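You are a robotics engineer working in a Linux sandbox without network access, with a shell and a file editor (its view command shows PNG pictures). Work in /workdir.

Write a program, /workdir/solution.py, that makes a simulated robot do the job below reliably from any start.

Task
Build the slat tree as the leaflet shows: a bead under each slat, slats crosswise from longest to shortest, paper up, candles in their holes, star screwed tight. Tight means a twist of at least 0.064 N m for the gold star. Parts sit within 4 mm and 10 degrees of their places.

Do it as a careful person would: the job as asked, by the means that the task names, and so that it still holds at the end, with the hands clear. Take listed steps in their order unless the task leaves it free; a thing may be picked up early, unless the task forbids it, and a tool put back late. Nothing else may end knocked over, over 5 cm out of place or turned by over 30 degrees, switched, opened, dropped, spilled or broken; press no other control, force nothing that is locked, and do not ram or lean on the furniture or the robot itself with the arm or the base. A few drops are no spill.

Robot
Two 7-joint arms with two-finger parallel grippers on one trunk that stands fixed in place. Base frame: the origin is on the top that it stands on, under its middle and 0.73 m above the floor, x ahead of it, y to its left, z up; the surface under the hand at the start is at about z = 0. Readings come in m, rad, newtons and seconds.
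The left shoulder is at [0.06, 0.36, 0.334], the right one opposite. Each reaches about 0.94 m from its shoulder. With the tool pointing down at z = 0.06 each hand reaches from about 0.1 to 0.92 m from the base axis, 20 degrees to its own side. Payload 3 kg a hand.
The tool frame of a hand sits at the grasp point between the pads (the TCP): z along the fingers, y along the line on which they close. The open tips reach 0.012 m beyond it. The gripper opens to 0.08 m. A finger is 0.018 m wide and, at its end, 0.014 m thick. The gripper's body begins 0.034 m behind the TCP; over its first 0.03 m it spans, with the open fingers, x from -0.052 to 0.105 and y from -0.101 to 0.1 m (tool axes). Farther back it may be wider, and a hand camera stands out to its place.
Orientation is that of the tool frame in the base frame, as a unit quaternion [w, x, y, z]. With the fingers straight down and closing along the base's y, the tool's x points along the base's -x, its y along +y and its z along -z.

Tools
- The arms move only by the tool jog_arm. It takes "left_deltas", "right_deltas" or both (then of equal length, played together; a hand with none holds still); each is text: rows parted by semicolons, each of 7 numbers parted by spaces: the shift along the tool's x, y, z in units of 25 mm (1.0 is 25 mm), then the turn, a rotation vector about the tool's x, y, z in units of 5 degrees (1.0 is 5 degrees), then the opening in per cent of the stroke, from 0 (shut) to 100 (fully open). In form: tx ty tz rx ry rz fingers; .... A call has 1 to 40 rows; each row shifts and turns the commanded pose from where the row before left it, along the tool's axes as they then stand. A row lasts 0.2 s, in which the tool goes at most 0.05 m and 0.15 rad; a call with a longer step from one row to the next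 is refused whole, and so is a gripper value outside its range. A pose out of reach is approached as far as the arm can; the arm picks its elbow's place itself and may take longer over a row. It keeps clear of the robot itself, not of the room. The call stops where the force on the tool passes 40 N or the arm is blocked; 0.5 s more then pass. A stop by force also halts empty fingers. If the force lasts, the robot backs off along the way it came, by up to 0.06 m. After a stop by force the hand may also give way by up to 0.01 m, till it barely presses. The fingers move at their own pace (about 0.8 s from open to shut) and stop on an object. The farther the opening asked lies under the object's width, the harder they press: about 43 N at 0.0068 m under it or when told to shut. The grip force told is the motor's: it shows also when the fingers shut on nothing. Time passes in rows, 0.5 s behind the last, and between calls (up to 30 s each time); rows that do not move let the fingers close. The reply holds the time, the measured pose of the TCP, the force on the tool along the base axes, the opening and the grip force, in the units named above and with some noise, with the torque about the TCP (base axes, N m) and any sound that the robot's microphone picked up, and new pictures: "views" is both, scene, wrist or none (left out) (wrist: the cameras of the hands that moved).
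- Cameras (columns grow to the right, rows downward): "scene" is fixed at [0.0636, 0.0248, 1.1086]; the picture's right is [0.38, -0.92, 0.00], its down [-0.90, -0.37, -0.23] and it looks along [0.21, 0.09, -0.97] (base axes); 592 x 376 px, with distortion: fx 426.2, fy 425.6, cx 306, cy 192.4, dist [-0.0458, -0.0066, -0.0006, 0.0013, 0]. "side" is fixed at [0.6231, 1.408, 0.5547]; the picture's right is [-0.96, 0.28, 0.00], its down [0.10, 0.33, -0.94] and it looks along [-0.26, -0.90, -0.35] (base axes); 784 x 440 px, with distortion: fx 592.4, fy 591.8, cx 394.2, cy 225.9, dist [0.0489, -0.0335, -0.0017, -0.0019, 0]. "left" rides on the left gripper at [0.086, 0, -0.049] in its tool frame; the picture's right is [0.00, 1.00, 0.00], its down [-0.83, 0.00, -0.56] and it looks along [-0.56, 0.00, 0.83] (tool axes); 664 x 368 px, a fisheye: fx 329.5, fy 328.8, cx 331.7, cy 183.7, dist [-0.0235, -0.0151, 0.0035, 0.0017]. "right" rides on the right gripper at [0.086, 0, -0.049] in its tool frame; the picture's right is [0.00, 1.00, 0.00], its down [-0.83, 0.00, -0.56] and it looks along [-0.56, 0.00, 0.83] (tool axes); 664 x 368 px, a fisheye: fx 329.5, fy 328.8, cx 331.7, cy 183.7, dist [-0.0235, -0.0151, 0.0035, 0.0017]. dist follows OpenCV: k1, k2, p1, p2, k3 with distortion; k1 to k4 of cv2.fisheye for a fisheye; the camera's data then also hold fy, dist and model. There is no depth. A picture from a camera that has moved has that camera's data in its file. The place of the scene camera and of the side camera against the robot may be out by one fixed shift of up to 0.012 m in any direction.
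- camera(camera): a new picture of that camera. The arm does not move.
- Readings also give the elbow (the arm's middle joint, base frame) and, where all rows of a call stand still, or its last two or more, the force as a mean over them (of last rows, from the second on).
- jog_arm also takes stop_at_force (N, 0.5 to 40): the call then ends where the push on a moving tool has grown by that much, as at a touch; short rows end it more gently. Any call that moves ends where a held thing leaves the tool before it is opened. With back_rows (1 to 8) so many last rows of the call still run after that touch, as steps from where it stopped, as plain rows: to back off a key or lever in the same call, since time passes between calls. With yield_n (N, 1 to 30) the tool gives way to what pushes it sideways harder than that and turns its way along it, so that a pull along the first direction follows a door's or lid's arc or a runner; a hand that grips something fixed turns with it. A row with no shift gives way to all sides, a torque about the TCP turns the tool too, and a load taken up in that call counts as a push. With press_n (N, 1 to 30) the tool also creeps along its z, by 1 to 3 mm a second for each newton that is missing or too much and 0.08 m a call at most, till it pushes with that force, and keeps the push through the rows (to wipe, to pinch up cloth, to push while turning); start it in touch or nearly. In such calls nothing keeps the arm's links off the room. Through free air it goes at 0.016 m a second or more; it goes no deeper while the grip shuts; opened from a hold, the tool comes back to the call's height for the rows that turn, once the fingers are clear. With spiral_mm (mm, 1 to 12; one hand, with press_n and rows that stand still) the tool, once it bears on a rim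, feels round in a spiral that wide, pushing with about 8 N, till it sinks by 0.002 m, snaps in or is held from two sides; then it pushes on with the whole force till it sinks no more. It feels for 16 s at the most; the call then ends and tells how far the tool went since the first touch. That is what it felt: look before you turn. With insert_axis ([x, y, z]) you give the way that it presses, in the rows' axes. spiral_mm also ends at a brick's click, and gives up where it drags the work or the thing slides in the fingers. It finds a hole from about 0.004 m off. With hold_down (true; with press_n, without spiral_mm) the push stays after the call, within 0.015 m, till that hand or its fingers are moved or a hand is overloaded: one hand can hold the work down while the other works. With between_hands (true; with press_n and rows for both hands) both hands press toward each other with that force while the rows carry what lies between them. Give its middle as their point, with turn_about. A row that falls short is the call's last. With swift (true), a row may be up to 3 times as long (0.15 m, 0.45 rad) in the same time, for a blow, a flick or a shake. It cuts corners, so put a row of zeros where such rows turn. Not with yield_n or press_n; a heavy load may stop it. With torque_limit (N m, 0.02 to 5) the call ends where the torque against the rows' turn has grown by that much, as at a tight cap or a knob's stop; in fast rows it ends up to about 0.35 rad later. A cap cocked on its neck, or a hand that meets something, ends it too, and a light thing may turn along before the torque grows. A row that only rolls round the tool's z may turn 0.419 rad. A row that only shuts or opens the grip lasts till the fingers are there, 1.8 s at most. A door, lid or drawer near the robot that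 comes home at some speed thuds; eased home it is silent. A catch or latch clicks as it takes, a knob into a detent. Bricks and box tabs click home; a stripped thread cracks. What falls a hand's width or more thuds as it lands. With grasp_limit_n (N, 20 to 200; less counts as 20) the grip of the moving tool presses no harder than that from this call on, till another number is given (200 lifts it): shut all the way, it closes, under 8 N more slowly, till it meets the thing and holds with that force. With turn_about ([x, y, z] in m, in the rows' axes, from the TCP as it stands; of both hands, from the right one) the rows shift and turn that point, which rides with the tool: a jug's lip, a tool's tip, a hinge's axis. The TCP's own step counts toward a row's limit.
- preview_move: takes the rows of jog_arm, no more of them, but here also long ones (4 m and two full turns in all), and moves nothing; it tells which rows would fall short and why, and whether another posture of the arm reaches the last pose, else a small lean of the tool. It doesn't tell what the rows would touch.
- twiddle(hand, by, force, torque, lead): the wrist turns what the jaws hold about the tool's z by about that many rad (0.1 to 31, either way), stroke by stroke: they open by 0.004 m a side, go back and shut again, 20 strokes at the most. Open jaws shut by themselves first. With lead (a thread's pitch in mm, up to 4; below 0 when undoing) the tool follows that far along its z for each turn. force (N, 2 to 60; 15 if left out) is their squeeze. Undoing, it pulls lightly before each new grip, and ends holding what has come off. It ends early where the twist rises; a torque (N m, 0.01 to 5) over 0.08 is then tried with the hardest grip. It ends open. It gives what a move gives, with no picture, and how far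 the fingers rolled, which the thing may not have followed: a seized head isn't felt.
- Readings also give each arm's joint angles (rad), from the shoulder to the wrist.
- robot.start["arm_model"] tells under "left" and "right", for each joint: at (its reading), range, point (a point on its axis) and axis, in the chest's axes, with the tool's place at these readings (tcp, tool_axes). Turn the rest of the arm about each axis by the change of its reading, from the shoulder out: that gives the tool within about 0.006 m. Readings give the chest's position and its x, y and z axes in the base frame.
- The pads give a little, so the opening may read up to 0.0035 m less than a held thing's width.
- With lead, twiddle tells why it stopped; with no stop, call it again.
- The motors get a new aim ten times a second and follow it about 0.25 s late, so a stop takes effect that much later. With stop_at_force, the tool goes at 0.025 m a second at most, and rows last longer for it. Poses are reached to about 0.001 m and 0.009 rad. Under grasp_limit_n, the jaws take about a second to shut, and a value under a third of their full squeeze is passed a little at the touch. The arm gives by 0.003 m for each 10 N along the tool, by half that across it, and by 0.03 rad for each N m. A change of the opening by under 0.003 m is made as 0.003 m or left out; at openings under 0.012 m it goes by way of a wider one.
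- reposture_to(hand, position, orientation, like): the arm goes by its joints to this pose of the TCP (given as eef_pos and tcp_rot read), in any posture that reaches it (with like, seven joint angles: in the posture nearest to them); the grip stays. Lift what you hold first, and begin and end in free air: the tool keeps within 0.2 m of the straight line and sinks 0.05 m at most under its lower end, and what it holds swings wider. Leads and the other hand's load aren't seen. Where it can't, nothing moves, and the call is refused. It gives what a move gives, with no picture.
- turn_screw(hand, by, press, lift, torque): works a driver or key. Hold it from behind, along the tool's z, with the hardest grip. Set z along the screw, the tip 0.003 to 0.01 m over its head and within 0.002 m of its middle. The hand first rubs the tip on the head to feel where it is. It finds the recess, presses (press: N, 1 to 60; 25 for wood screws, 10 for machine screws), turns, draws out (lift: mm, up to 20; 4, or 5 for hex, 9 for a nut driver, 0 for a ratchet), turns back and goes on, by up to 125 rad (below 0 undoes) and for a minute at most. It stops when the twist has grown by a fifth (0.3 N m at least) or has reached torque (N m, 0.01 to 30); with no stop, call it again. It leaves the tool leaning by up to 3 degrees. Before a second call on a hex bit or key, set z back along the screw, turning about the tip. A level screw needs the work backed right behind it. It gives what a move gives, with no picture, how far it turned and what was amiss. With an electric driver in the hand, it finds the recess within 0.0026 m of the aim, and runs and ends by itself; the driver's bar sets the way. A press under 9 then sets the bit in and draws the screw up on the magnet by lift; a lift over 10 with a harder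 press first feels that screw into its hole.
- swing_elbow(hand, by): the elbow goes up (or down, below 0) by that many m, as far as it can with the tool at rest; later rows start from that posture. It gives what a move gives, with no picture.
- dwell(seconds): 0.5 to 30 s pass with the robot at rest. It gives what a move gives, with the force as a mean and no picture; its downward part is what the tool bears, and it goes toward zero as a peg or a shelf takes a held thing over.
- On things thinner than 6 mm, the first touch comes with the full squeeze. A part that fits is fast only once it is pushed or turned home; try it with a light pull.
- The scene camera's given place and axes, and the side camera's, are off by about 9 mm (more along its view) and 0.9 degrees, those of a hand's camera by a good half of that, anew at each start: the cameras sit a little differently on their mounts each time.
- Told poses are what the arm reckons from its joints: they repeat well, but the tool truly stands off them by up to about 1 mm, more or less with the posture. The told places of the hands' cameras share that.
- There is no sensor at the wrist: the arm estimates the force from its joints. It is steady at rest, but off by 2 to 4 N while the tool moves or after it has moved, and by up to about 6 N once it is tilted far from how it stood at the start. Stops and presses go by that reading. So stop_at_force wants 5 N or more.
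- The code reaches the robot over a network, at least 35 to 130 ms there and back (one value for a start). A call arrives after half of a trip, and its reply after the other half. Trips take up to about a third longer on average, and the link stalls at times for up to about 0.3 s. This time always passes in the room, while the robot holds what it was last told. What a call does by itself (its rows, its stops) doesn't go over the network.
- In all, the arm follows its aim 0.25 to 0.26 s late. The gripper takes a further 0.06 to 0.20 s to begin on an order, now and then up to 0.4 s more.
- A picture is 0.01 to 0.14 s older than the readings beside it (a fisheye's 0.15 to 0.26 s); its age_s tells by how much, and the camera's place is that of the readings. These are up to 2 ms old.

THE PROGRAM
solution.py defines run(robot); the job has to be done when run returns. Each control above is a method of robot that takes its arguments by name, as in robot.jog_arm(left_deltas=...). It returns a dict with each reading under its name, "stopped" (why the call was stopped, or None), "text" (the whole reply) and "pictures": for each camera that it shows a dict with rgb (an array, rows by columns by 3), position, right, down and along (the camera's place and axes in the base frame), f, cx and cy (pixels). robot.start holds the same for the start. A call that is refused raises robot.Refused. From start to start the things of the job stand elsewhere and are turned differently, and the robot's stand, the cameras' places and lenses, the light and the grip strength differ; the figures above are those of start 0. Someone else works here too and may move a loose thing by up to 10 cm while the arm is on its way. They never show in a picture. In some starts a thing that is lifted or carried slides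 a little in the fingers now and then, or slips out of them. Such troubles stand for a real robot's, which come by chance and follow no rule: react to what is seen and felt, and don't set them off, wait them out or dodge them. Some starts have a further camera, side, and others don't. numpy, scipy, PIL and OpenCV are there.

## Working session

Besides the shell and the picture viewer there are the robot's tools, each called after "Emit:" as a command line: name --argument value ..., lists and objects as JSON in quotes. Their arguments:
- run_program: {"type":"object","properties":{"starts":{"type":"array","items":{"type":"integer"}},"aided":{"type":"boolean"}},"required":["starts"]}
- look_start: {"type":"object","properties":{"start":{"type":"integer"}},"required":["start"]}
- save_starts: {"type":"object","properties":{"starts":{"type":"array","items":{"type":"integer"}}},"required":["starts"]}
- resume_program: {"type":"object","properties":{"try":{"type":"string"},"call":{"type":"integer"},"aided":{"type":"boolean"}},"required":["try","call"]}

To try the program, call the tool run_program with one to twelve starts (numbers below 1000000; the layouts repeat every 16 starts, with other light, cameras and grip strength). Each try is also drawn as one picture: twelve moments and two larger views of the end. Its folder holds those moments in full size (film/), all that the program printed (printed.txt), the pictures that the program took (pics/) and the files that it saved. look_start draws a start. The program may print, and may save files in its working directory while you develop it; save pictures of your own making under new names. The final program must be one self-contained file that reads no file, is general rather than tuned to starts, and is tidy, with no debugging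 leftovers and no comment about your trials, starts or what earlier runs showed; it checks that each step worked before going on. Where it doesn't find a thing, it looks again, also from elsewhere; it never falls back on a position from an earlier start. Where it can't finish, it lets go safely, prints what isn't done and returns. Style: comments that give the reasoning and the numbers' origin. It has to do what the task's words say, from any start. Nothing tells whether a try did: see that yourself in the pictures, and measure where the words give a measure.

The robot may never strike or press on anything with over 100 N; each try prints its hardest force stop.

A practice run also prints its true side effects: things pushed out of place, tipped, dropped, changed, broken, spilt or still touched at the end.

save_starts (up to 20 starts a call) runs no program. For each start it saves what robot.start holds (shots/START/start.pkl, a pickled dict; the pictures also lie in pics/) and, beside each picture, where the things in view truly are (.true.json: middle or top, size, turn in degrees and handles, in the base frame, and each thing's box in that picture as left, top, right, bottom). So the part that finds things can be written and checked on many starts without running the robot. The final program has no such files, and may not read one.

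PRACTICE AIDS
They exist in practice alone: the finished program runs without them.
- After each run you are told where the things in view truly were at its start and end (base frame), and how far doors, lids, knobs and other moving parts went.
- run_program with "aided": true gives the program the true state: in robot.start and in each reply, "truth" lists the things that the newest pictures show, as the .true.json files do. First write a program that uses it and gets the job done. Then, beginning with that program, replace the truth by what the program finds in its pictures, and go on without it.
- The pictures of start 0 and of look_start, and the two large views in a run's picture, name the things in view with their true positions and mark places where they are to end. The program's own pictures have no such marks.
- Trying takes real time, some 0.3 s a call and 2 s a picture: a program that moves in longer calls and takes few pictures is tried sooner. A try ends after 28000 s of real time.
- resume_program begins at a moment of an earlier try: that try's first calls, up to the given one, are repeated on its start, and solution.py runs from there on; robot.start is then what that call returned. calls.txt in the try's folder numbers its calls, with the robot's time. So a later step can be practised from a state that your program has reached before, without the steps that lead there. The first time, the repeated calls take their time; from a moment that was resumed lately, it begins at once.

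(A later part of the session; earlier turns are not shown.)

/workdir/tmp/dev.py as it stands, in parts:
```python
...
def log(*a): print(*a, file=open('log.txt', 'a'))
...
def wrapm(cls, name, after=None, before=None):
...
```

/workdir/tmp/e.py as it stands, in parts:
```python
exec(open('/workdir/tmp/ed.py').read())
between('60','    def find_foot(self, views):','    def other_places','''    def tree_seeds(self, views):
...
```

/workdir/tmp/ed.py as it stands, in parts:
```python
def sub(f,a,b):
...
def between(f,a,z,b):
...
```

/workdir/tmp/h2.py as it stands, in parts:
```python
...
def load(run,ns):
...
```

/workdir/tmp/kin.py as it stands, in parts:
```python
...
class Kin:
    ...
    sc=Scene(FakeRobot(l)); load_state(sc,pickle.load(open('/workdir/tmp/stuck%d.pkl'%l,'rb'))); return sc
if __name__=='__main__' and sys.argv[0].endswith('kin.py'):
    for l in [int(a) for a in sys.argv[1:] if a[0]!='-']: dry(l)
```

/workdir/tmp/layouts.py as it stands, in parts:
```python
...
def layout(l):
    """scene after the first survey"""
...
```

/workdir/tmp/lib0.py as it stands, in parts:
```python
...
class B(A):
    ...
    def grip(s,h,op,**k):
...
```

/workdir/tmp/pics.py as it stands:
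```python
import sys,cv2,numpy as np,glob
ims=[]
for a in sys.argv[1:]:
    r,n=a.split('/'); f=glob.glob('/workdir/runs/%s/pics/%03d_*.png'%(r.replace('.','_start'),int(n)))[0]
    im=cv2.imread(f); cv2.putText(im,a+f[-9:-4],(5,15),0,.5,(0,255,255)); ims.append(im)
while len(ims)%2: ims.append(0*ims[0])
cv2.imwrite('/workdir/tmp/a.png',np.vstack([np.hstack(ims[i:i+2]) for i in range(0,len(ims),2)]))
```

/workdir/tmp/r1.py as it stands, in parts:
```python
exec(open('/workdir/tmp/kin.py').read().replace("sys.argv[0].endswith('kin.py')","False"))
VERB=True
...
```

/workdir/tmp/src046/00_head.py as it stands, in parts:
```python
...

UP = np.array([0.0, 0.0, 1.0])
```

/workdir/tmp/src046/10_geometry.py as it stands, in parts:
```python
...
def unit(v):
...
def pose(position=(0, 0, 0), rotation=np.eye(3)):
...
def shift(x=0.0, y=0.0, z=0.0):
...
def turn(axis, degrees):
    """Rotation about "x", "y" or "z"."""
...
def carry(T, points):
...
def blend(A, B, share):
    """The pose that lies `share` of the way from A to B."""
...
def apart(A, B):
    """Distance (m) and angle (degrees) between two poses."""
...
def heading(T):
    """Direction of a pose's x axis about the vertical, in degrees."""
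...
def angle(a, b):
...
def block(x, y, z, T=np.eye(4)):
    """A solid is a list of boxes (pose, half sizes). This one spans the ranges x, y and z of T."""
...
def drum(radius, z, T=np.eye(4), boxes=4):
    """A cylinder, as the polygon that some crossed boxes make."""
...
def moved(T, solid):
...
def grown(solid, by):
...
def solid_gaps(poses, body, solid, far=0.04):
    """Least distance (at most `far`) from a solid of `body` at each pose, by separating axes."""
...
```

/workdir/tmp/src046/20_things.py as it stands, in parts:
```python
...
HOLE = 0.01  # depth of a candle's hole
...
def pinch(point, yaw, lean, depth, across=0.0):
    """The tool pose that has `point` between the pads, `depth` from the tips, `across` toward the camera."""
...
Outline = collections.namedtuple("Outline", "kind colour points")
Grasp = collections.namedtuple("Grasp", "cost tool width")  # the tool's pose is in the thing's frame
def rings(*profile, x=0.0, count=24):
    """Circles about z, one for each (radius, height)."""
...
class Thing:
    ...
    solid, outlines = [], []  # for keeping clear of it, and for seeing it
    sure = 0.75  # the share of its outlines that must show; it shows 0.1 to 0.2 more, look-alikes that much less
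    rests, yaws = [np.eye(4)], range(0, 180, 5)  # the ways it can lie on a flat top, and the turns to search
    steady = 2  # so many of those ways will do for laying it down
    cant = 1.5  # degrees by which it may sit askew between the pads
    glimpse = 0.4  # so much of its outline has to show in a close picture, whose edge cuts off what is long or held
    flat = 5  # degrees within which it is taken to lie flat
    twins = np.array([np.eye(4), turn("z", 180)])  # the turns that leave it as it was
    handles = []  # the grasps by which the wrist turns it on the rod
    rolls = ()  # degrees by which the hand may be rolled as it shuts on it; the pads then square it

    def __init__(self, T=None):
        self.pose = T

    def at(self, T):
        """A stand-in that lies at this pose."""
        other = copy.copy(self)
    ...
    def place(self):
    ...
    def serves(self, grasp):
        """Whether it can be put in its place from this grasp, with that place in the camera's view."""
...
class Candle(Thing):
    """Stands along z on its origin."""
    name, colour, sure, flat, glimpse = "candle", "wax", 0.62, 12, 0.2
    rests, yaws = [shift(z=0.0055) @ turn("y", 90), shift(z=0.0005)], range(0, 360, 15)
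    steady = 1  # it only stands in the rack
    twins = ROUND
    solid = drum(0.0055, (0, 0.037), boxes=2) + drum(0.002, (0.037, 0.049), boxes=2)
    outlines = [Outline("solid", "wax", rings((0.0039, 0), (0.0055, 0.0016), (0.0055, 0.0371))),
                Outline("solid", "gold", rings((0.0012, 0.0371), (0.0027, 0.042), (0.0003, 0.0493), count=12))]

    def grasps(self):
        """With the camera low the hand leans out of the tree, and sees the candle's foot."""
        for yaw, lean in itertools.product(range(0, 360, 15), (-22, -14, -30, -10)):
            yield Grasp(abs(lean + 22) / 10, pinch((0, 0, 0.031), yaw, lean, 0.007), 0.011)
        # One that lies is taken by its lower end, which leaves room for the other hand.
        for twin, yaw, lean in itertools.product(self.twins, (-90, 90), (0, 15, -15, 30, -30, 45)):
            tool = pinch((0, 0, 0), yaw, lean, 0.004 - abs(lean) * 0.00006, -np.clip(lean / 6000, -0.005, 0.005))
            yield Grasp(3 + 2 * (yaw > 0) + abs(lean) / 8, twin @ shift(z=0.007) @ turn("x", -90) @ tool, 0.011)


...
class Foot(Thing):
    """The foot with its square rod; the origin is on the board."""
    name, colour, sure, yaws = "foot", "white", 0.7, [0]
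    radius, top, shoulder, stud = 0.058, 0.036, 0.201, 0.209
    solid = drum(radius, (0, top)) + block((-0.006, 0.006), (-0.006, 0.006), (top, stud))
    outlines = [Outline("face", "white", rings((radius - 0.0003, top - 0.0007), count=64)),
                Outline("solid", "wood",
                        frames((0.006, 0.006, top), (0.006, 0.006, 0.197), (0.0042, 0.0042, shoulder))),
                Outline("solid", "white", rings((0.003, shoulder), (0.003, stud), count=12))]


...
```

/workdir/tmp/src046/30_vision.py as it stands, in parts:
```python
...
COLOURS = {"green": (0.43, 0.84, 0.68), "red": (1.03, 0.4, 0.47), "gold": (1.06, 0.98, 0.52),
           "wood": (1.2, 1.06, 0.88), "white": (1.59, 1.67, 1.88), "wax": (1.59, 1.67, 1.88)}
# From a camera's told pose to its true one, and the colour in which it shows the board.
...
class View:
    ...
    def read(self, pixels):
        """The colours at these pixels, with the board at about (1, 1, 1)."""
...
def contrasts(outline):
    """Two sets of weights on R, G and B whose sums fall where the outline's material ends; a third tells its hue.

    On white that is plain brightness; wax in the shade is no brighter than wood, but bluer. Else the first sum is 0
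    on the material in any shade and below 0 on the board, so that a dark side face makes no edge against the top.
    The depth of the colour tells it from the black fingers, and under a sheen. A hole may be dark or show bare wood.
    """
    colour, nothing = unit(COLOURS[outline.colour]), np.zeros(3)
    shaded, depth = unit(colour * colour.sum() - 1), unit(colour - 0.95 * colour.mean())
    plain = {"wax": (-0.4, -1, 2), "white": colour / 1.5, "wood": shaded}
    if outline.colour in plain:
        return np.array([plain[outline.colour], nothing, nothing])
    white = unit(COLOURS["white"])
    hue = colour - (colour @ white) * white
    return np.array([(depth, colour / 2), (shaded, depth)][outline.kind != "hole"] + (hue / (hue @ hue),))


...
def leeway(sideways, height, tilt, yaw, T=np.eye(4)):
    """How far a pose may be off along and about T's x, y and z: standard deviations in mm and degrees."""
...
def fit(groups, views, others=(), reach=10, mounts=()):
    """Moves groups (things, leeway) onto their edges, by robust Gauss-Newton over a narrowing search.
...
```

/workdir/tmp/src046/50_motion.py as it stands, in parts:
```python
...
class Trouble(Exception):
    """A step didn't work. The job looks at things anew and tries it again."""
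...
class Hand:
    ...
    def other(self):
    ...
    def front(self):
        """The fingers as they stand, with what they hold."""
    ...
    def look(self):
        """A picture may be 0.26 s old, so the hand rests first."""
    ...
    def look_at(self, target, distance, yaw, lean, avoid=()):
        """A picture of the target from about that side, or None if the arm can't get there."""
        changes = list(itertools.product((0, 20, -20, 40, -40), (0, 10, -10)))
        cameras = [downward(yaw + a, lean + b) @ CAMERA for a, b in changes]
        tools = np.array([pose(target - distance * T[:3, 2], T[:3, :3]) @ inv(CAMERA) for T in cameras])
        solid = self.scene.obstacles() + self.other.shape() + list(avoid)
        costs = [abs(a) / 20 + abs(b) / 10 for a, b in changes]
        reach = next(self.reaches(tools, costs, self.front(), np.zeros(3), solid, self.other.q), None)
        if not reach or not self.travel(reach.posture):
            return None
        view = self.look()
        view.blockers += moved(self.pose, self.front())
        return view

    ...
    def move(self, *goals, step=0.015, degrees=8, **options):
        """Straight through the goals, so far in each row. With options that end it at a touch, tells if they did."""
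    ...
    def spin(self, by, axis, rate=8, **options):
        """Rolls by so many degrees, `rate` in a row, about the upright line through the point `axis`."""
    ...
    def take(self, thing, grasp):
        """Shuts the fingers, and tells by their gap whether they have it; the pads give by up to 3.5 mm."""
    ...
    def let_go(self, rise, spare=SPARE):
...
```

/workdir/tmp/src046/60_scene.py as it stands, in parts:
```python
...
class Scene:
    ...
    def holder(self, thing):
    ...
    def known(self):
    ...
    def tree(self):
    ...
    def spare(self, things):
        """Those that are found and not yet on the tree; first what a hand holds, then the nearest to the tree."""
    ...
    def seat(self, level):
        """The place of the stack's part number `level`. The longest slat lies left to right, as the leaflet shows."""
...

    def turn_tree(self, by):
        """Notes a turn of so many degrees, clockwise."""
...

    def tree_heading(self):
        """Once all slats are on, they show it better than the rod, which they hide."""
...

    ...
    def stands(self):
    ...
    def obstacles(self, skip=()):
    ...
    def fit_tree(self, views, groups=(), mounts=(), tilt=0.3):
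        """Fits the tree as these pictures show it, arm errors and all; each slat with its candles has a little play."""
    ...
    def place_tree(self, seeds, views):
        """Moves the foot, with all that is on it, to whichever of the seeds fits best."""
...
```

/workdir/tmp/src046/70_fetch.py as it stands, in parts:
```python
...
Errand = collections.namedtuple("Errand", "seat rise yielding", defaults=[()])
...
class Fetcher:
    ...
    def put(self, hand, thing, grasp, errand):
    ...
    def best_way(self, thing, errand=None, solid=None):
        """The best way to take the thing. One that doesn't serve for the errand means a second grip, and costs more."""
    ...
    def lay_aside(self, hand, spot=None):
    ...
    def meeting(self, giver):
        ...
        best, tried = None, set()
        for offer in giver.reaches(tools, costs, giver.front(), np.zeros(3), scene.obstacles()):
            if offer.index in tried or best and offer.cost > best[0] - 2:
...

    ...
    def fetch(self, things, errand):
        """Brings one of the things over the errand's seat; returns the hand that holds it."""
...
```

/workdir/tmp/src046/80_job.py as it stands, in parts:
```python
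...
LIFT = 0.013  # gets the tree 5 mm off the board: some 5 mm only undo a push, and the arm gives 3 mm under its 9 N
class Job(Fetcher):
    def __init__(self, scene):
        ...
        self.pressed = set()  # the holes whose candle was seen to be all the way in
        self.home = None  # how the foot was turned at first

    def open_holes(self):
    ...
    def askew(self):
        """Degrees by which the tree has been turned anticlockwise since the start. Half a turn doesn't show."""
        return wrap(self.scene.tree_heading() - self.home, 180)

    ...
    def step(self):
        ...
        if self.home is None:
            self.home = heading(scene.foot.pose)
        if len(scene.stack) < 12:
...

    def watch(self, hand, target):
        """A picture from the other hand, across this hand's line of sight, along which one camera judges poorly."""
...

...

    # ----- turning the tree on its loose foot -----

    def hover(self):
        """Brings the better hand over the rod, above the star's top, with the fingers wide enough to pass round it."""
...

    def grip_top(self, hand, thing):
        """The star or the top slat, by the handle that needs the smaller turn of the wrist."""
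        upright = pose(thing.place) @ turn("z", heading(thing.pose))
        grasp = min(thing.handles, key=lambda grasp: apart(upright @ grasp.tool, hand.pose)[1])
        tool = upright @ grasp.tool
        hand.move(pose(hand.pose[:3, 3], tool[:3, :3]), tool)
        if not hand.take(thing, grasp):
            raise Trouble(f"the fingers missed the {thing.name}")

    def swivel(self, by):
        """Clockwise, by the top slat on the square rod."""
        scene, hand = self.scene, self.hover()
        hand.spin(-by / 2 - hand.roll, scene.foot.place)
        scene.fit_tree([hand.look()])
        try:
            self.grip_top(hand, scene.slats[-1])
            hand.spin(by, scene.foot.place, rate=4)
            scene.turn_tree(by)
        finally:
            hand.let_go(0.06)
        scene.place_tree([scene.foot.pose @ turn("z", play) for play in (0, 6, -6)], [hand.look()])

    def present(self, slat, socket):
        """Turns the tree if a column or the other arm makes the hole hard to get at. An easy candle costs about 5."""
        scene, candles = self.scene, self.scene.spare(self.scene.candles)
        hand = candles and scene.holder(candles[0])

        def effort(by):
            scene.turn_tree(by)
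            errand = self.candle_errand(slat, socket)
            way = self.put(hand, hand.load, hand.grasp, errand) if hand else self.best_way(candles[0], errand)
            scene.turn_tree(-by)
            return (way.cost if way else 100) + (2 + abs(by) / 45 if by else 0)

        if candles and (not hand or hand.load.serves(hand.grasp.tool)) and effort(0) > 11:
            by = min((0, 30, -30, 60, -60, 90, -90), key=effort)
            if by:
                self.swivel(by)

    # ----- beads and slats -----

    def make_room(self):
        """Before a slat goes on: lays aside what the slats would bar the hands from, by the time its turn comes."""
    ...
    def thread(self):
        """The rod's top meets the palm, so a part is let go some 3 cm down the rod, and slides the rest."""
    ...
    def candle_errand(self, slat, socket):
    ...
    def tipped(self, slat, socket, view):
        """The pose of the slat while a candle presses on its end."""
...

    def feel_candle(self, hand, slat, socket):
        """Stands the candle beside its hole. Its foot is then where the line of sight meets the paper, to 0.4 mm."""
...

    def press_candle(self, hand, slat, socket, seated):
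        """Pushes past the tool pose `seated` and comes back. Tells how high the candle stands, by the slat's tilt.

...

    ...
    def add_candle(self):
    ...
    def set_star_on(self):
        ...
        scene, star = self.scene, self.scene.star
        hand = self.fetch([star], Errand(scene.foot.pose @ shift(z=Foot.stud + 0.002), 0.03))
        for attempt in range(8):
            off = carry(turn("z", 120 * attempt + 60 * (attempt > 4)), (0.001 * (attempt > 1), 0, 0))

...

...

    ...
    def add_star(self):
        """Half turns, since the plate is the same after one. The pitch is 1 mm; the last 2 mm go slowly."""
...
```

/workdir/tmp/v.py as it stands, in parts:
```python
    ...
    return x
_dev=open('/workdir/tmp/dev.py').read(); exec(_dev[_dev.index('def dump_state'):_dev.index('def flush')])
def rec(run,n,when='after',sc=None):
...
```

View /workdir/tmp/a.png

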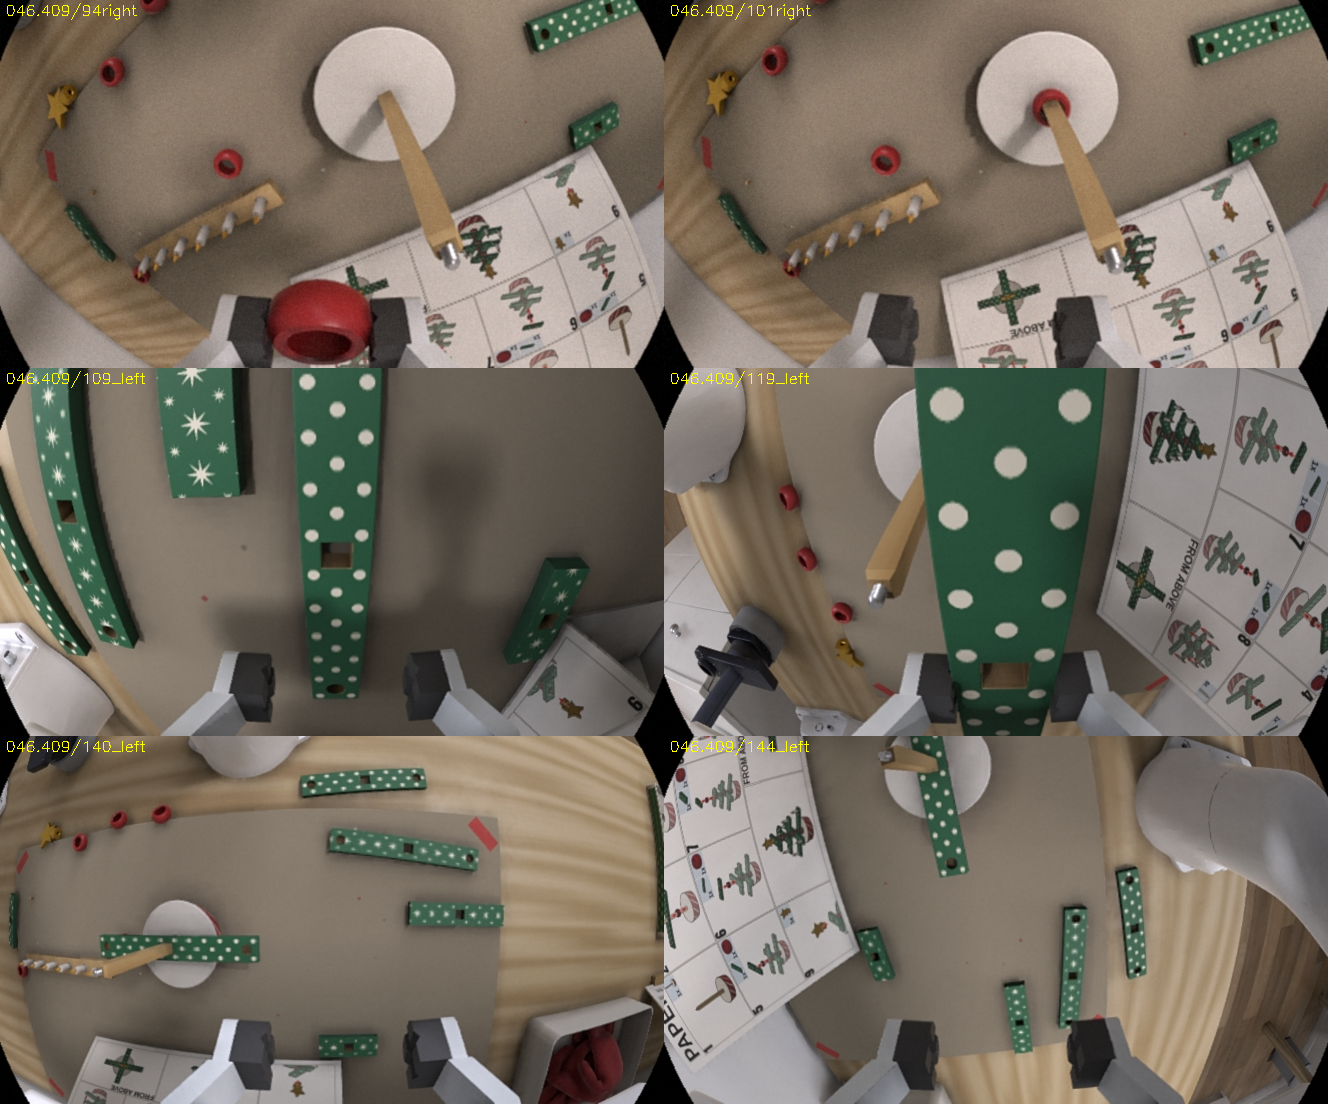

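```bash
cd /workdir && python tmp/pics.py 046.409/130 046.409/156 046.409/159 046.409/171 046.409/181 046.409/223; sed -n 106,175p runs/046_start409/calls.txt | tr '\n' ';'
```

```text
106 245.9 s reposture_to;107 247.0 s dwell;108 247.1 s camera;109 248.0 s jog_arm;110 253.3 s jog_arm;111 255.0 s jog_arm;112 256.4 s jog_arm;113 257.8 s jog_arm;114 259.6 s reposture_to;115 262.1 s reposture_to;116 263.2 s dwell;117 263.2 s camera;118 265.9 s reposture_to;119 266.9 s dwell;120 267.0 s camera;121 269.1 s reposture_to;122 270.2 s dwell;123 270.3 s camera;124 275.4 s reposture_to;125 276.5 s dwell;126 276.6 s camera;127 281.2 s reposture_to;128 283.1 s reposture_to;129 285.1 s reposture_to;130 286.2 s dwell;131 286.3 s camera;132 293.0 s reposture_to;133 294.1 s dwell;134 294.2 s camera;135 296.8 s reposture_to;136 297.9 s dwell;137 298.0 s camera;138 301.7 s reposture_to;139 302.8 s dwell;140 302.9 s camera;141 314.1 s reposture_to;142 316.6 s reposture_to;143 317.7 s dwell;144 317.8 s camera;145 318.6 s jog_arm;146 324.2 s jog_arm;147 325.7 s jog_arm;148 327.3 s jog_arm;149 329.9 s reposture_to;150 331.3 s reposture_to;151 332.7 s jog_arm;152 333.8 s dwell;153 333.9 s camera;154 337.4 s reposture_to;155 341.0 s reposture_to;156 342.1 s dwell;157 342.2 s camera;158 346.1 s reposture_to;159 348.5 s reposture_to;160 349.9 s jog_arm;161 353.8 s jog_arm;162 355.0 s jog_arm;163 357.0 s jog_arm;164 358.1 s dwell;165 358.2 s camera;166 391.4 s reposture_to;167 393.5 s reposture_to;168 395.3 s reposture_to;169 398.6 s reposture_to;170 399.6 s dwell;171 399.7 s camera;172 402.4 s reposture_to;173 403.5 s dwell;174 403.6 s camera;175 406.4 s reposture_to;
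```

View /workdir/tmp/a.png

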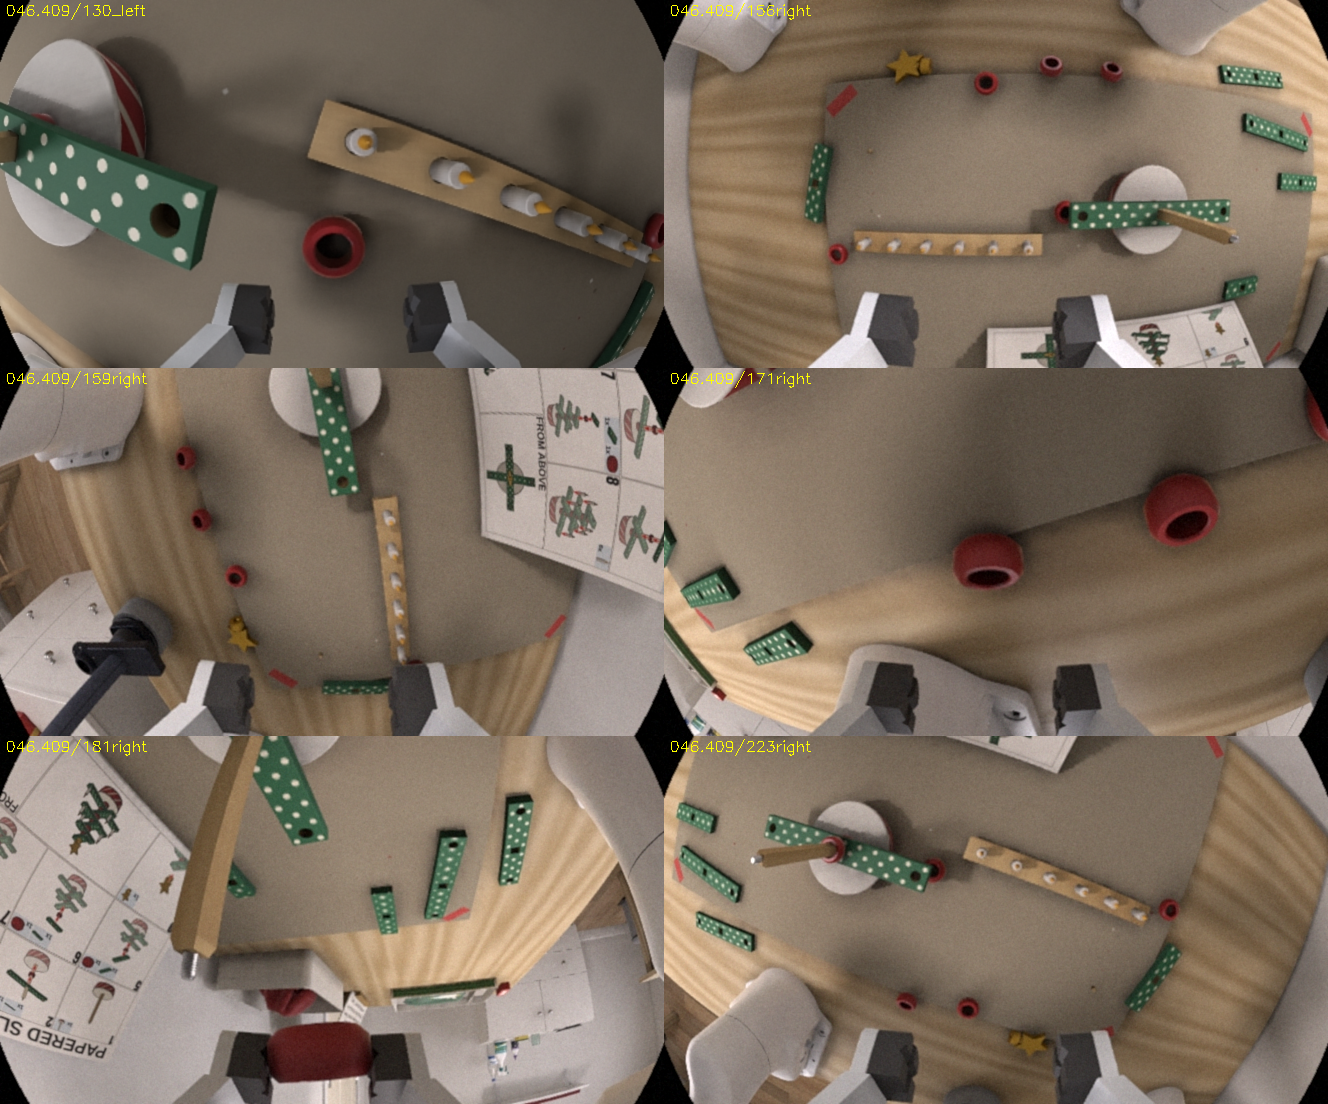

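```bash
cd /workdir && cat > tmp/cov.py <<'E'
# coverage of trapped things: cov.py layout level kind
exec(open('/workdir/tmp/kin.py').read().replace("sys.argv[0].endswith('kin.py')","False"))
import multiprocessing as mp
def staged(l,level):
    sc=layout(l); sc.robot=Kin(sc); beads=sc.spare(sc.beads)
    for k in range(level):
        p=sc.slats[k//2] if k%2 else beads[k//2]; p.pose=sc.seat(k); sc.stack.append(p)
    return sc
def movetree(sc,T):
    for p in sc.tree(): p.pose=T@p.pose
def one(a):
    l,level,r,yaw=a; sc=staged(l,level); job=Job(sc); b=sc.spare(sc.beads)[0] if level<11 else None
    b.pose=pose(sc.foot.place)@turn('z',yaw)@shift(r,0,.0075)
    if solid_gaps(b.pose[None],b.solid,sc.obstacles([b])+sc.stands())[0]<.001: return a,'x'
    t=time.time()
    if job.best_way(b): return a,'.'
    P=pose(sc.foot.place); away=unit((sc.foot.place-b.place)*[1,1,0]); others=sc.obstacles(sc.tree())+sc.stands()
    for d in (0,.04,.08):
      for off in ((0,45,-45,90,-90) if d else (0,)):
        for by in (0,45,-45,90):
            if not d and not by: continue
            T=pose(d*carry(turn('z',off),away))@P@turn('z',by)@inv(P)
            body=moved(inv(sc.foot.pose),[x for p in sc.tree() for x in p.body()])
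            line=np.array([blend(sc.foot.pose,T@sc.foot.pose,s) for s in np.linspace(0,1,9)])
            g=solid_gaps(line,body,others,far=.004)
            if g.min()<min(g[0],.004)-.001: continue
            movetree(sc,T); ok=job.best_way(b); movetree(sc,inv(T))
            if ok: return a,{0:'t',.04:'4',.08:'8'}[d]
    return a,'#'
if __name__=='__main__':
  for l in map(int,sys.argv[1].split(',')):
    for level in map(int,sys.argv[2].split(',')):
        t=time.time(); R=(.076,.095,.115,.135)
        with mp.Pool(2) as p: O=dict(p.map(one,[(l,level,r,y) for r in R for y in range(0,360,20)],chunksize=1))
        print('layout',l,'level',level,'foot',(layout(l).foot.place*1000).round(),'%.0fs'%(time.time()-t))
        for r in R: print('  ',r,' '.join(O[l,level,r,y] for y in range(0,360,20)),flush=True)
E
timeout 560 python tmp/cov.py 9 0,2,4
```

```text
layout 9 level 0 foot [359. 280.  10.] 91s
   0.076 . x . x . x x . x . x . x . x x . x
   0.095 . . . . . . . . . . . . . . . . . .
   0.115 . . . . . . . . . . . . . . . . . .
   0.135 . . . . . . . . . . . . . . x . . .
layout 9 level 2 foot [359. 280.  10.] 90s
   0.076 . x . x 4 x x 4 x . x . x 4 x x 4 x
   0.095 . . . . t t . . . . . . . t t . . .
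   0.115 . . . . . . . . . . . . . . t . . .
   0.135 . . . . . . . . . . . . . . x . . .
layout 9 level 4 foot [359. 280.  10.] 194s
   0.076 4 x 4 x 4 x x 4 x 4 x . x 4 x x 4 x
   0.095 t t . . t t t t 4 4 . . . t t t t t
   0.115 t . . . . . . t 4 4 . . . . t t . .
   0.135 4 . . . . . . t 4 4 . . . . x t . .
```

```bash
cd /workdir && (timeout 1500 python tmp/cov.py 9 6,10 > tmp/cov9.txt 2>&1 &) ; cat tmp/ed.py; cat tmp/dev.py; cat build.sh
```

```text
def sub(f,a,b):
    import glob
    f=glob.glob('/workdir/src/%s*'%f)[0] if len(f)==2 else f
    s=open(f).read(); assert s.count(a)==1,(f,s.count(a),a); open(f,'w').write(s.replace(a,b))
def between(f,a,z,b):
    import glob
    f=glob.glob('/workdir/src/%s*'%f)[0] if len(f)==2 else f
    s=open(f).read(); assert s.count(a)==1,(f,s.count(a),a); i=s.index(a); j=s.index(z,i+1) if z else len(s); open(f,'w').write(s[:i]+b+s[j:])


# ===== dev wrapper =====
import pickle, time, traceback, os
np.set_printoptions(precision=1, suppress=True, linewidth=220)
D = dict(n=0, pend=[], t0=time.time(), truth=None, ck={})
def log(*a): print(*a, file=open('log.txt', 'a'))
def dump_state(sc, job=None):
    E = [sc.leaflet] + sc.everything; ix = lambda t: next(i for i, e in enumerate(E) if e is t)
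    return dict(poses=[None if t.pose is None else t.pose.copy() for t in E], stack=[ix(t) for t in sc.stack], lit=[(ix(s), x, ix(c)) for (s, x), c in sc.lit.items()],
                cal=sc.calibrated, bias=[(h.bias.copy(), np.linalg.qr(h.sightings, mode='r')) for h in sc.hands], readings={k: v for k, v in sc.readings.items() if k not in ('pictures', 'text')},
                hands=[(h.opening, ix(h.load) if h.load else None, h.grip, h.width, h.camera.correction.copy(), h.camera.tint.copy()) for h in sc.hands],
                job={k: v for k, v in vars(job).items() if k not in ('scene', 'pressed')} if job else {})
def load_state(sc, st):
    E = [sc.leaflet] + sc.everything
    for t, p in zip(E, st['poses']): t.pose = None if p is None else p.copy()
    sc.stack = [E[i] for i in st['stack']]; sc.lit = {(E[s], E[s].sockets[x[0] > 0]): E[c] for s, x, c in [(s, (float(x[0]),), c) for s, x, c in st['lit']]}; sc.calibrated = st['cal']; sc.readings = st['readings']
    for h, (o, l, g, w, c, t) in zip(sc.hands, st['hands']):
        h.opening, h.load, h.grip, h.width = o, None if l is None else E[l], g, w; h.camera.correction[:] = c; h.camera.tint[:] = t
    for h, (b, g) in zip(sc.hands, st.get('bias', [])): h.bias, h.sightings = b, g
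def flush():
    for rec, view in D['pend']:
        rec.update(after=dump_state(D['sc']), correction=view.camera.correction.copy(), blockers=view.blockers)
        pickle.dump(rec, open('v%04d.pkl' % rec['n'], 'wb'))
    D['pend'] = []
class Proxy:
    def __init__(s, r): s.r = r; s.start = r.start; s.Refused = r.Refused
    def __getattr__(s, m):
        def f(**k):
            flush(); D['n'] += 1
            try: r = getattr(s.r, m)(**k)
            except s.r.Refused as e: log('   #%d %s REFUSED %s' % (D['n'], m, str(e)[:150]), np.array(k.get('position', 0)) * 1000, np.round(k.get('like', 0), 2).tolist(), 'from', [h.q.round(2).tolist() for h in D['sc'].hands]); raise
            if m == 'camera': D['truth'] = r.get('truth'); log('   #%d camera %s' % (D['n'], k['camera']))
            elif m not in ('dwell', 'preview_move'):
                h = k.get('hand') or ('left' if 'left_deltas' in k else 'right')
                log('   #%d %s %s t=%.0f' % (D['n'], m[:4], h[0], r['clock']), np.array(r[h + '_eef_pos']) * 1000, 'F', np.array(r[h + '_force']), 'Tz %.2f' % r[h + '_wrist_torque'][2], 'gap %.1f' % (r[h + '_finger_gap'] * 1000),
                    *['%s=%s' % (a[:5], b) for a, b in k.items() if a in ('stop_at_force', 'press_n', 'torque_limit')], ('STOP ' + r['stopped'][:110]) if r['stopped'] else '', r.get('heard') or '')
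            return r
        return f
def err(t):
    if not D['truth'] or t.pose is None: return ''
    key = t.name.split()[-1]; c = carry(t.pose, (0, 0, .0245 if key == 'candle' else 0))
    L = [x for x in D['truth'] if key in x['name'] and (key != 'slat' or abs(x['size'][0] - t.length) < .005)]
    if not L: return ''
    x = min(L, key=lambda x: norm(c - x['centre']))
    return 'ERR %s tilt %.0f/%s' % ((c - x['centre']) * 1000, angle(t.pose[:3, 2], UP), x['tilt']) + (' yaw %.1f' % wrap(heading(t.pose) - x['yaw'], 180) if key == 'slat' else '')
def wrapm(cls, name, after=None, before=None):
    g = getattr(cls, name)
    def f(s, *a, **k):
        if before: before(s, *a, **k)
        t = time.time(); r = g(s, *a, **k)
        if after: after(s, r, time.time() - t, *a, **k)
        return r
    setattr(cls, name, f)
_match = match
def match(*a, **k):
    r = _match(*a, **k); D['m'] = D.get('m', []) + [r]; return r
def shares(): m, D['m'] = D.get('m', []), []; return ' '.join('%.2f/%.2f' % x[:2] for x in m[:8]) + ('..%d' % len(m) if len(m) > 8 else '')
def told(s, r, dt, thing, *a, **k): log('     fit', thing.name, r, shares(), '' if thing.pose is None else '%s h%.1f' % (thing.place * 1000, heading(thing.pose)), err(thing))
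wrapm(Scene, 'choose', told, lambda *a, **k: shares()); wrapm(Scene, 'confirm', told, lambda *a, **k: shares())
def viewed(h, view, dt, p):
    q = {k: v for k, v in p.items() if k != 'rgb'}
    D['pend'].append((dict(n=D['n'], hand=h.name, pic=q, png=cv2.imencode('.png', p['rgb'][:, :, ::-1])[1], before=dump_state(h.scene), truth=D['truth']), view))
wrapm(Hand, 'view', viewed)
wrapm(Fetcher, 'best_way', lambda s, r, dt, thing, *a, **k: log('     way', thing.name, '%.1fs' % dt, r and '%s cost %.1f grasp %.1f lean %.0f yaw %.0f' % (r.hand.name, r.cost, r.grasp.cost, angle(-r.pick.tool[:3, 2], UP), heading(r.pick.tool @ turn('z', 180)))))
wrapm(Job, 'swivel', before=lambda s, by: log('  == swivel', by))
for _n in ('lay_aside', 'hand_over', 'unblock', 'push'): wrapm(Fetcher, _n, before=lambda s, *a, _n=_n, **k: log('  ==', _n))
wrapm(Scene, 'survey', lambda s, r, dt: log('  surveyed %.0fs missing' % dt, [t.name for t in s.missing()], len(s.stack), len(s.lit)))
def stepped(job):
    D['ck'][D['n']] = dump_state(job.scene, job); pickle.dump(D['ck'], open('ck.pkl', 'wb'))
    log('STEP', len(job.scene.stack), len(job.scene.lit), 'call', D['n'], 't=%.0f' % job.scene.readings['clock'], 'real %.0f cpu %.0f' % (time.time() - D['t0'], time.process_time()))
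    if len(job.scene.stack) + len(job.scene.lit) >= STOP: raise SystemExit
wrapm(Job, 'step', before=stepped)
def treed(s, r, dt, views, *a, **k):
    h = next((h for h in s.hands if h.load), None); x = ''
    if h: x = 'held-rod(tool) %s grip %s' % (h.pose[:3, :3].T @ ((h.load.place - carry(s.foot.pose, (0, 0, .2))) * [1000, 1000, 0]), (inv(h.pose) @ h.load.pose)[:3, 3] * 1000)
    if s.star_is_on(): x += ' star %s' % ((inv(s.foot.pose) @ s.star.pose)[:3, 3] * 1000) + ' h%.0f' % heading(s.star.pose)
    log('     tree', len(views), shares(), s.foot.place * 1000, 'h%.1f tilt %.2f' % (heading(s.foot.pose), angle(s.foot.pose[:3, 2], UP)), x)
wrapm(Scene, 'fit_tree', treed, lambda *a, **k: shares())
wrapm(Hand, 'move', lambda h, r, dt, *g, **k: g and log('       off', (h.pose[:3, 3] - g[-1][:3, 3]) * 1000, '%.1f' % apart(h.pose, g[-1])[1], 'roll %.0f' % h.roll))
def camlog(s, *a, **k): log('     cams', *[np.r_[h.camera.correction[:3, 3] * 1000, np.degrees(rotvec(h.camera.correction)) * 10] for h in s.hands], s.foot.place * 1000, 'bias', *[h.bias * 1000 for h in s.hands])
wrapm(Scene, 'calibrate_closely', camlog, camlog)
wrapm(Job, 'press_candle', lambda s, r, dt, *a: log('     pressed %.1f' % (r * 1000)))
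_ji = Job.__init__
def _jinit(s, sc):
    _ji(s, sc)
    if RESUME:
        s.pressed = set(sc.lit); s.home = D['job'].get('home'); s.home = heading(s.home) if np.ndim(s.home) else s.home; s.tight = D['job'].get('tight', False)
Job.__init__ = _jinit
_ti = Trouble.__init__
Trouble.__init__ = lambda s, m: (log('  TROUBLE', m), _ti(s, m))[1]
_si = Scene.__init__
def _sinit(s, robot):
    _si(s, robot); D['sc'] = s
    if RESUME:
        def miss(r):
            if 'left_eef_pos' in robot.start: return abs(pickle.load(open('/workdir/runs/%s/ck.pkl' % r[0], 'rb'))[r[1]]['readings']['clock'] - robot.start['clock'])
            try: return norm(np.array(pickle.load(open('/workdir/runs/%s/v%04d.pkl' % r, 'rb'))['pic']['position']) - list(robot.start['pictures'].values())[0]['position'])
            except OSError: return 9
        r = min(RESUME, key=miss); log('RESUME', r, miss(r))
        st = pickle.load(open('/workdir/runs/%s/ck.pkl' % r[0], 'rb'))[r[1]]; load_state(s, st); D['n'] = r[1]; D['job'] = st['job']
        def skip(*a): del s.survey
        s.survey = skip
Scene.__init__ = _sinit
_run = run
def run(robot):
    if 'arm_model' not in robot.start: robot.start.update({k: v for k, v in pickle.load(open('/workdir/shots/0/start.pkl', 'rb')).items() if k != 'pictures'})
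    try: _run(Proxy(robot))
    except SystemExit: pass
    except Exception: log(traceback.format_exc()); print('CRASH', traceback.format_exc()[-600:])
    flush(); log('END real %.0f cpu %.0f calls %d' % (time.time() - D['t0'], time.process_time(), D['n']))
wrapm(Scene, 'place_tree', lambda s, r, dt, *a: log('     placed', shares(), s.foot.place * 1000, 'h%.1f' % s.tree_heading(), 'true', ['%.0f' % wrap(t['yaw'], 90) for t in D['truth'] or [] if 'slat' in t['name']][:2]), lambda *a: shares())
def felt0(s, hand, slat, socket): D['g'] = hand.grip; D['sl'] = carry(slat.pose, socket)
def felt(s, r, dt, hand, slat, socket):
    R = turn('z', heading(hand.pose))[:3, :3]
    log('     felt foot', (hand.pose[:3, :3] @ (hand.grip - D['g'])[:3, 3]) @ R * 1000, 'hole', (carry(slat.pose, socket) - D['sl']) @ R * 1000)
wrapm(Job, 'feel_candle', felt, felt0)
#!/bin/bash
# build.sh            -> final ; build.sh dev [STOP] [run call]...   (several run/call pairs: picked by robot.start)
cd /workdir; cat src/*.py > solution.py
if [ "$1" = dev ]; then cat tmp/dev.py >> solution.py; echo "STOP = ${2:-99}" >> solution.py; shift; shift; R=""
 while [ -n "$1" ]; do R="$R('$(basename runs/$1*)', $2),"; shift; shift; done; echo "RESUME = [$R]" >> solution.py; fi
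python -c "import ast;ast.parse(open('solution.py').read())"
```

```bash
cd /workdir && cat > tmp/e47.py <<'E'
exec(open('/workdir/tmp/ed.py').read())
# --- candle feel
sub('20','''                Outline("solid", "gold", rings((0.0012, 0.0371), (0.0027, 0.042), (0.0003, 0.0493), count=12))]
''','''                Outline("solid", "gold", rings((0.0012, 0.0371), (0.0027, 0.042), (0.0003, 0.0493), count=12))]
    on_paper = [outlines[0]._replace(colour="wax on paper")]
''')
sub('30','''"wood": (1.2, 1.06, 0.88), "white": (1.59, 1.67, 1.88), "wax": (1.59, 1.67, 1.88)}''',
'''"wood": (1.2, 1.06, 0.88), **dict.fromkeys(("white", "wax", "wax on paper"), (1.59, 1.67, 1.88))}''')
between('30','''    On white that is plain brightness;''','''    """
    colour, nothing''','''    On white that is plain brightness; wax in the shade is no brighter than wood, but bluer, and it is redder than
    the green paper. Else the first sum is 0 on the material in any shade and below 0 on the board, so that a dark
    side face makes no edge against the top. The depth of the colour tells it from the black fingers, and under a
    sheen. A hole may be dark or show bare wood.
''')
sub('30','''{"wax": (-0.4, -1, 2), "white"''','''{"wax": (-0.4, -1, 2), "wax on paper": (1.28, -1.51, 0.25), "white"''')
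between('80','''    def feel_candle(''','''    def press_candle(''','''    def candle_foot(self, candle, slat, top, view):
        """Where a candle stands on the slat's `top`: on the line of sight to where it was believed to be.

        The paper's white pattern may merge with the wax and so draw the foot toward the camera.
        That seldom befalls both of the wax's contrasts, so the farther of their two fits is taken.
        """
        eye, foot = carry(inv(top), [view.pose[:3, 3], candle.place])
        start = pose(carry(top, foot + (eye - foot) * foot[2] / (foot[2] - eye[2])), candle.pose[:3, :3])
        others = [thing for thing in self.scene.known() if thing not in (slat, candle)]
        trials = [candle.at(start), candle.at(start)]
        trials[1].outlines = candle.on_paper
        for trial in trials:
            fit([([trial], leeway(2, 0.05, 3, 0.1, top))], [view], others, reach=8)
        return max((trial.place for trial in trials), key=lambda place: norm(place - view.pose[:3, 3]))

    def feel_candle(self, hand, slat, socket):
        """Stands the candle beside its hole, till the slat tips. One picture then tells its foot's place to 0.4 mm."""
        mouth, across = carry(slat.pose, socket) + HOLE * UP, hand.pose[:3, 1]
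        beside = self.upright(hand, mouth + 0.007 * across * np.sign(across @ (mouth - slat.place)))
        hand.move(shift(z=0.006) @ beside)
        for depth in (0.004, 0.008):
            hand.move(shift(z=-depth) @ beside, step=0.004)
            view = hand.look()
            top = self.tipped(slat, socket, view) @ shift(z=0.006)
            if angle(top[:3, 2], UP) > 1:
                hand.grip = pose(carry(inv(hand.pose), self.candle_foot(hand.load, slat, top, view)), hand.grip[:3, :3])
                slat.pose = shift(*top[:2, 3], slat.place[2]) @ turn("z", heading(top))
                break
        hand.move(shift(z=0.006) @ beside, step=0.006)

''')
# --- moving the tree
sub('20','''    solid = drum(radius, (0, top)) + block((-0.006, 0.006), (-0.006, 0.006), (top, stud))
''','''    handles = [Grasp(0, pinch((0, 0, 0.194), yaw, 0, 0.007), 0.012) for yaw in range(0, 360, 90)]  # over the top bead
    solid = drum(radius, (0, top)) + block((-0.006, 0.006), (-0.006, 0.006), (top, stud))
''')
sub('20','''    handles = []  # the grasps by which the wrist turns it on the rod''','''    handles = []  # the grasps by which the wrist turns it about the rod's axis''')
between('60','''    def turn_tree(''','''    def tree_heading(''','''    def tree_motion(self, by, slide):
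        """A turn of so many degrees, clockwise about the rod, and a level shift."""
        return pose(self.foot.place + slide) @ turn("z", -by) @ pose(-self.foot.place)

    def turn_tree(self, by, slide=STILL):
        motion = self.tree_motion(by, slide)
        for part in self.tree():
            part.pose = motion @ part.pose

    @contextlib.contextmanager
    def supposing(self, by, slide=STILL):
        """For planning: the tree stands turned and shifted meanwhile."""
        self.turn_tree(by, slide)
        yield
        self.turn_tree(-by, -slide)

    def tree_has_room(self, by, slide):
        line = np.array([self.tree_motion(share * by, share * slide) for share in np.linspace(0, 1, 9)])
        body = [box for part in self.tree() for box in part.body()]
        gaps = solid_gaps(line, body, self.obstacles(self.tree()) + self.stands(), far=0.004)
        return gaps.min() > gaps[0] - 0.001

''')
sub('00','''UP = np.array([0.0, 0.0, 1.0])
''','''UP, STILL = np.array([0.0, 0.0, 1.0]), np.zeros(3)
''')
sub('50','self.front(), np.zeros(3), solid, self.other.q)','self.front(), STILL, solid, self.other.q)')
sub('70','giver.front(), np.zeros(3), scene.obstacles())','giver.front(), STILL, scene.obstacles())')
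sub('80','''        self.home = None  # how the foot was turned at first''','''        self.home = None  # the foot's pose at first''')
sub('80','''self.scene.tree_heading() - self.home, 180)''','''self.scene.tree_heading() - heading(self.home), 180)''')
between('80','''            self.home = heading(scene.foot.pose)''','''    def watch(''','''            self.home = scene.foot.pose
        if len(scene.stack) < 12:
            self.make_room()
            self.thread()
            self.put_tree_back()
        elif self.open_holes():
            self.add_candle()
        else:
            self.add_star()

''')
sub('80','''    # ----- turning the tree on its loose foot -----''','''    # ----- moving the tree on its loose foot -----''')
between('80','''    def grip_top(''','''    # ----- beads and slats''','''    def grip_top(self, hand, thing):
        """The star, the top slat or the rod, by the handle that needs the smallest turn of the wrist."""
        upright = pose(thing.place) @ turn("z", heading(thing.pose))
        grasp = min(thing.handles, key=lambda grasp: apart(upright @ grasp.tool, hand.pose)[1])
        tool = upright @ grasp.tool
        hand.move(pose(hand.pose[:3, 3], tool[:3, :3]), tool)
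        if not hand.take(thing, grasp):
            raise Trouble(f"the fingers missed the {thing.name}")

    def move_tree(self, by, slide=STILL):
        """By its square rod, just off the board. Once the slats cover the rod, the top one turns it where it stands."""
        scene, hand = self.scene, self.hover()
        handle, lift = (scene.foot, shift(z=LIFT)) if len(scene.stack) < 12 else (scene.slats[-1], np.eye(4))
        hand.spin(-by / 2 - hand.roll, scene.foot.place)
        scene.fit_tree([hand.look()])
        try:
            self.grip_top(hand, handle.at(handle.pose))  # a stand-in, since the handle stays part of the tree
            start, goal = hand.pose, scene.tree_motion(by, slide) @ hand.pose
            hand.move(lift @ start, lift @ goal, goal, step=0.005, degrees=4)
            scene.turn_tree(by, slide)
        finally:
            hand.let_go(0.06)
        scene.place_tree([scene.foot.pose @ turn("z", play) for play in (0, 6, -6)], [hand.look()])

    def put_tree_back(self):
        by, slide = self.askew(), (self.home[:3, 3] - self.scene.foot.place) * [1, 1, 0] * (len(self.scene.stack) < 12)
        if (abs(by) > 20 or norm(slide) > 0.02) and self.scene.tree_has_room(by, slide):
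            self.move_tree(by, slide)

    def unblock(self, thing):
        """If it is the tree that bars the hands from the thing, that is turned, or carried a little way off."""
        scene, slides = self.scene, [STILL]
        if len(scene.stack) < 12:
            away = unit((scene.foot.place - thing.place) * [1, 1, 0])
            slides += [carry(turn("z", yaw), length * away) for length in (0.04, 0.08) for yaw in (0, 45, -45, 90, -90)]
        if self.best_way(thing, solid=scene.obstacles([thing, *scene.tree()])):
            for slide, by in itertools.product(slides, (0, 45, -45, 90)):
                if scene.tree_has_room(by, slide):
                    with scene.supposing(by, slide):
                        helps = self.best_way(thing, solid=grown(scene.obstacles([thing]), 0.003))
                    if helps:
                        return self.move_tree(by, slide)
        return super().unblock(thing)

    def present(self, slat, socket):
        """Turns the tree if a column or the other arm makes the hole hard to get at. An easy candle costs about 5.

        If the candle has swung so far in the fingers that no turn helps, it is laid down for a fresh grip.
        """
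        scene, candles = self.scene, self.scene.spare(self.scene.candles)
        hand = candles and scene.holder(candles[0])

        def effort(by):
            with scene.supposing(by):
                errand = self.candle_errand(slat, socket)
                way = self.put(hand, hand.load, hand.grasp, errand) if hand else self.best_way(candles[0], errand)
            return (way.cost if way else 100) + (2 + abs(by) / 45 if by else 0)

        if candles and (not hand or hand.load.serves(hand.grasp.tool)) and effort(0) > 11:
            least, by = min((effort(by), by) for by in (0, 30, -30, 60, -60, 90, -90))
            if by:
                self.move_tree(by)
            elif hand and least >= 100:
                self.lay_aside(hand)

''')
sub('80','''        hand = self.fetch([star], Errand(scene.foot.pose @ shift(z=Foot.stud + 0.002), 0.03))
''','''        self.put_tree_back()
        hand = self.fetch([star], Errand(scene.foot.pose @ shift(z=Foot.stud + 0.002), 0.03))
''')
sub('/workdir/tmp/dev.py',"wrapm(Job, 'swivel', before=lambda s, by: log('  == swivel', by))","wrapm(Job, 'move_tree', before=lambda s, by, slide=STILL: log('  == swivel', by, slide * 1000))\nwrapm(Job, 'unblock', before=lambda s, t: log('  == Job.unblock'))")
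sub('/workdir/tmp/dev.py',"s.home = heading(s.home) if np.ndim(s.home) else s.home;","s.home = pose(sc.foot.place) @ turn('z', s.home) if np.isscalar(s.home) else s.home;")
E
python tmp/e47.py && awk 'length>120' src/*.py; ./build.sh; cat tmp/cov9.txt
```

```text
(no output)
```

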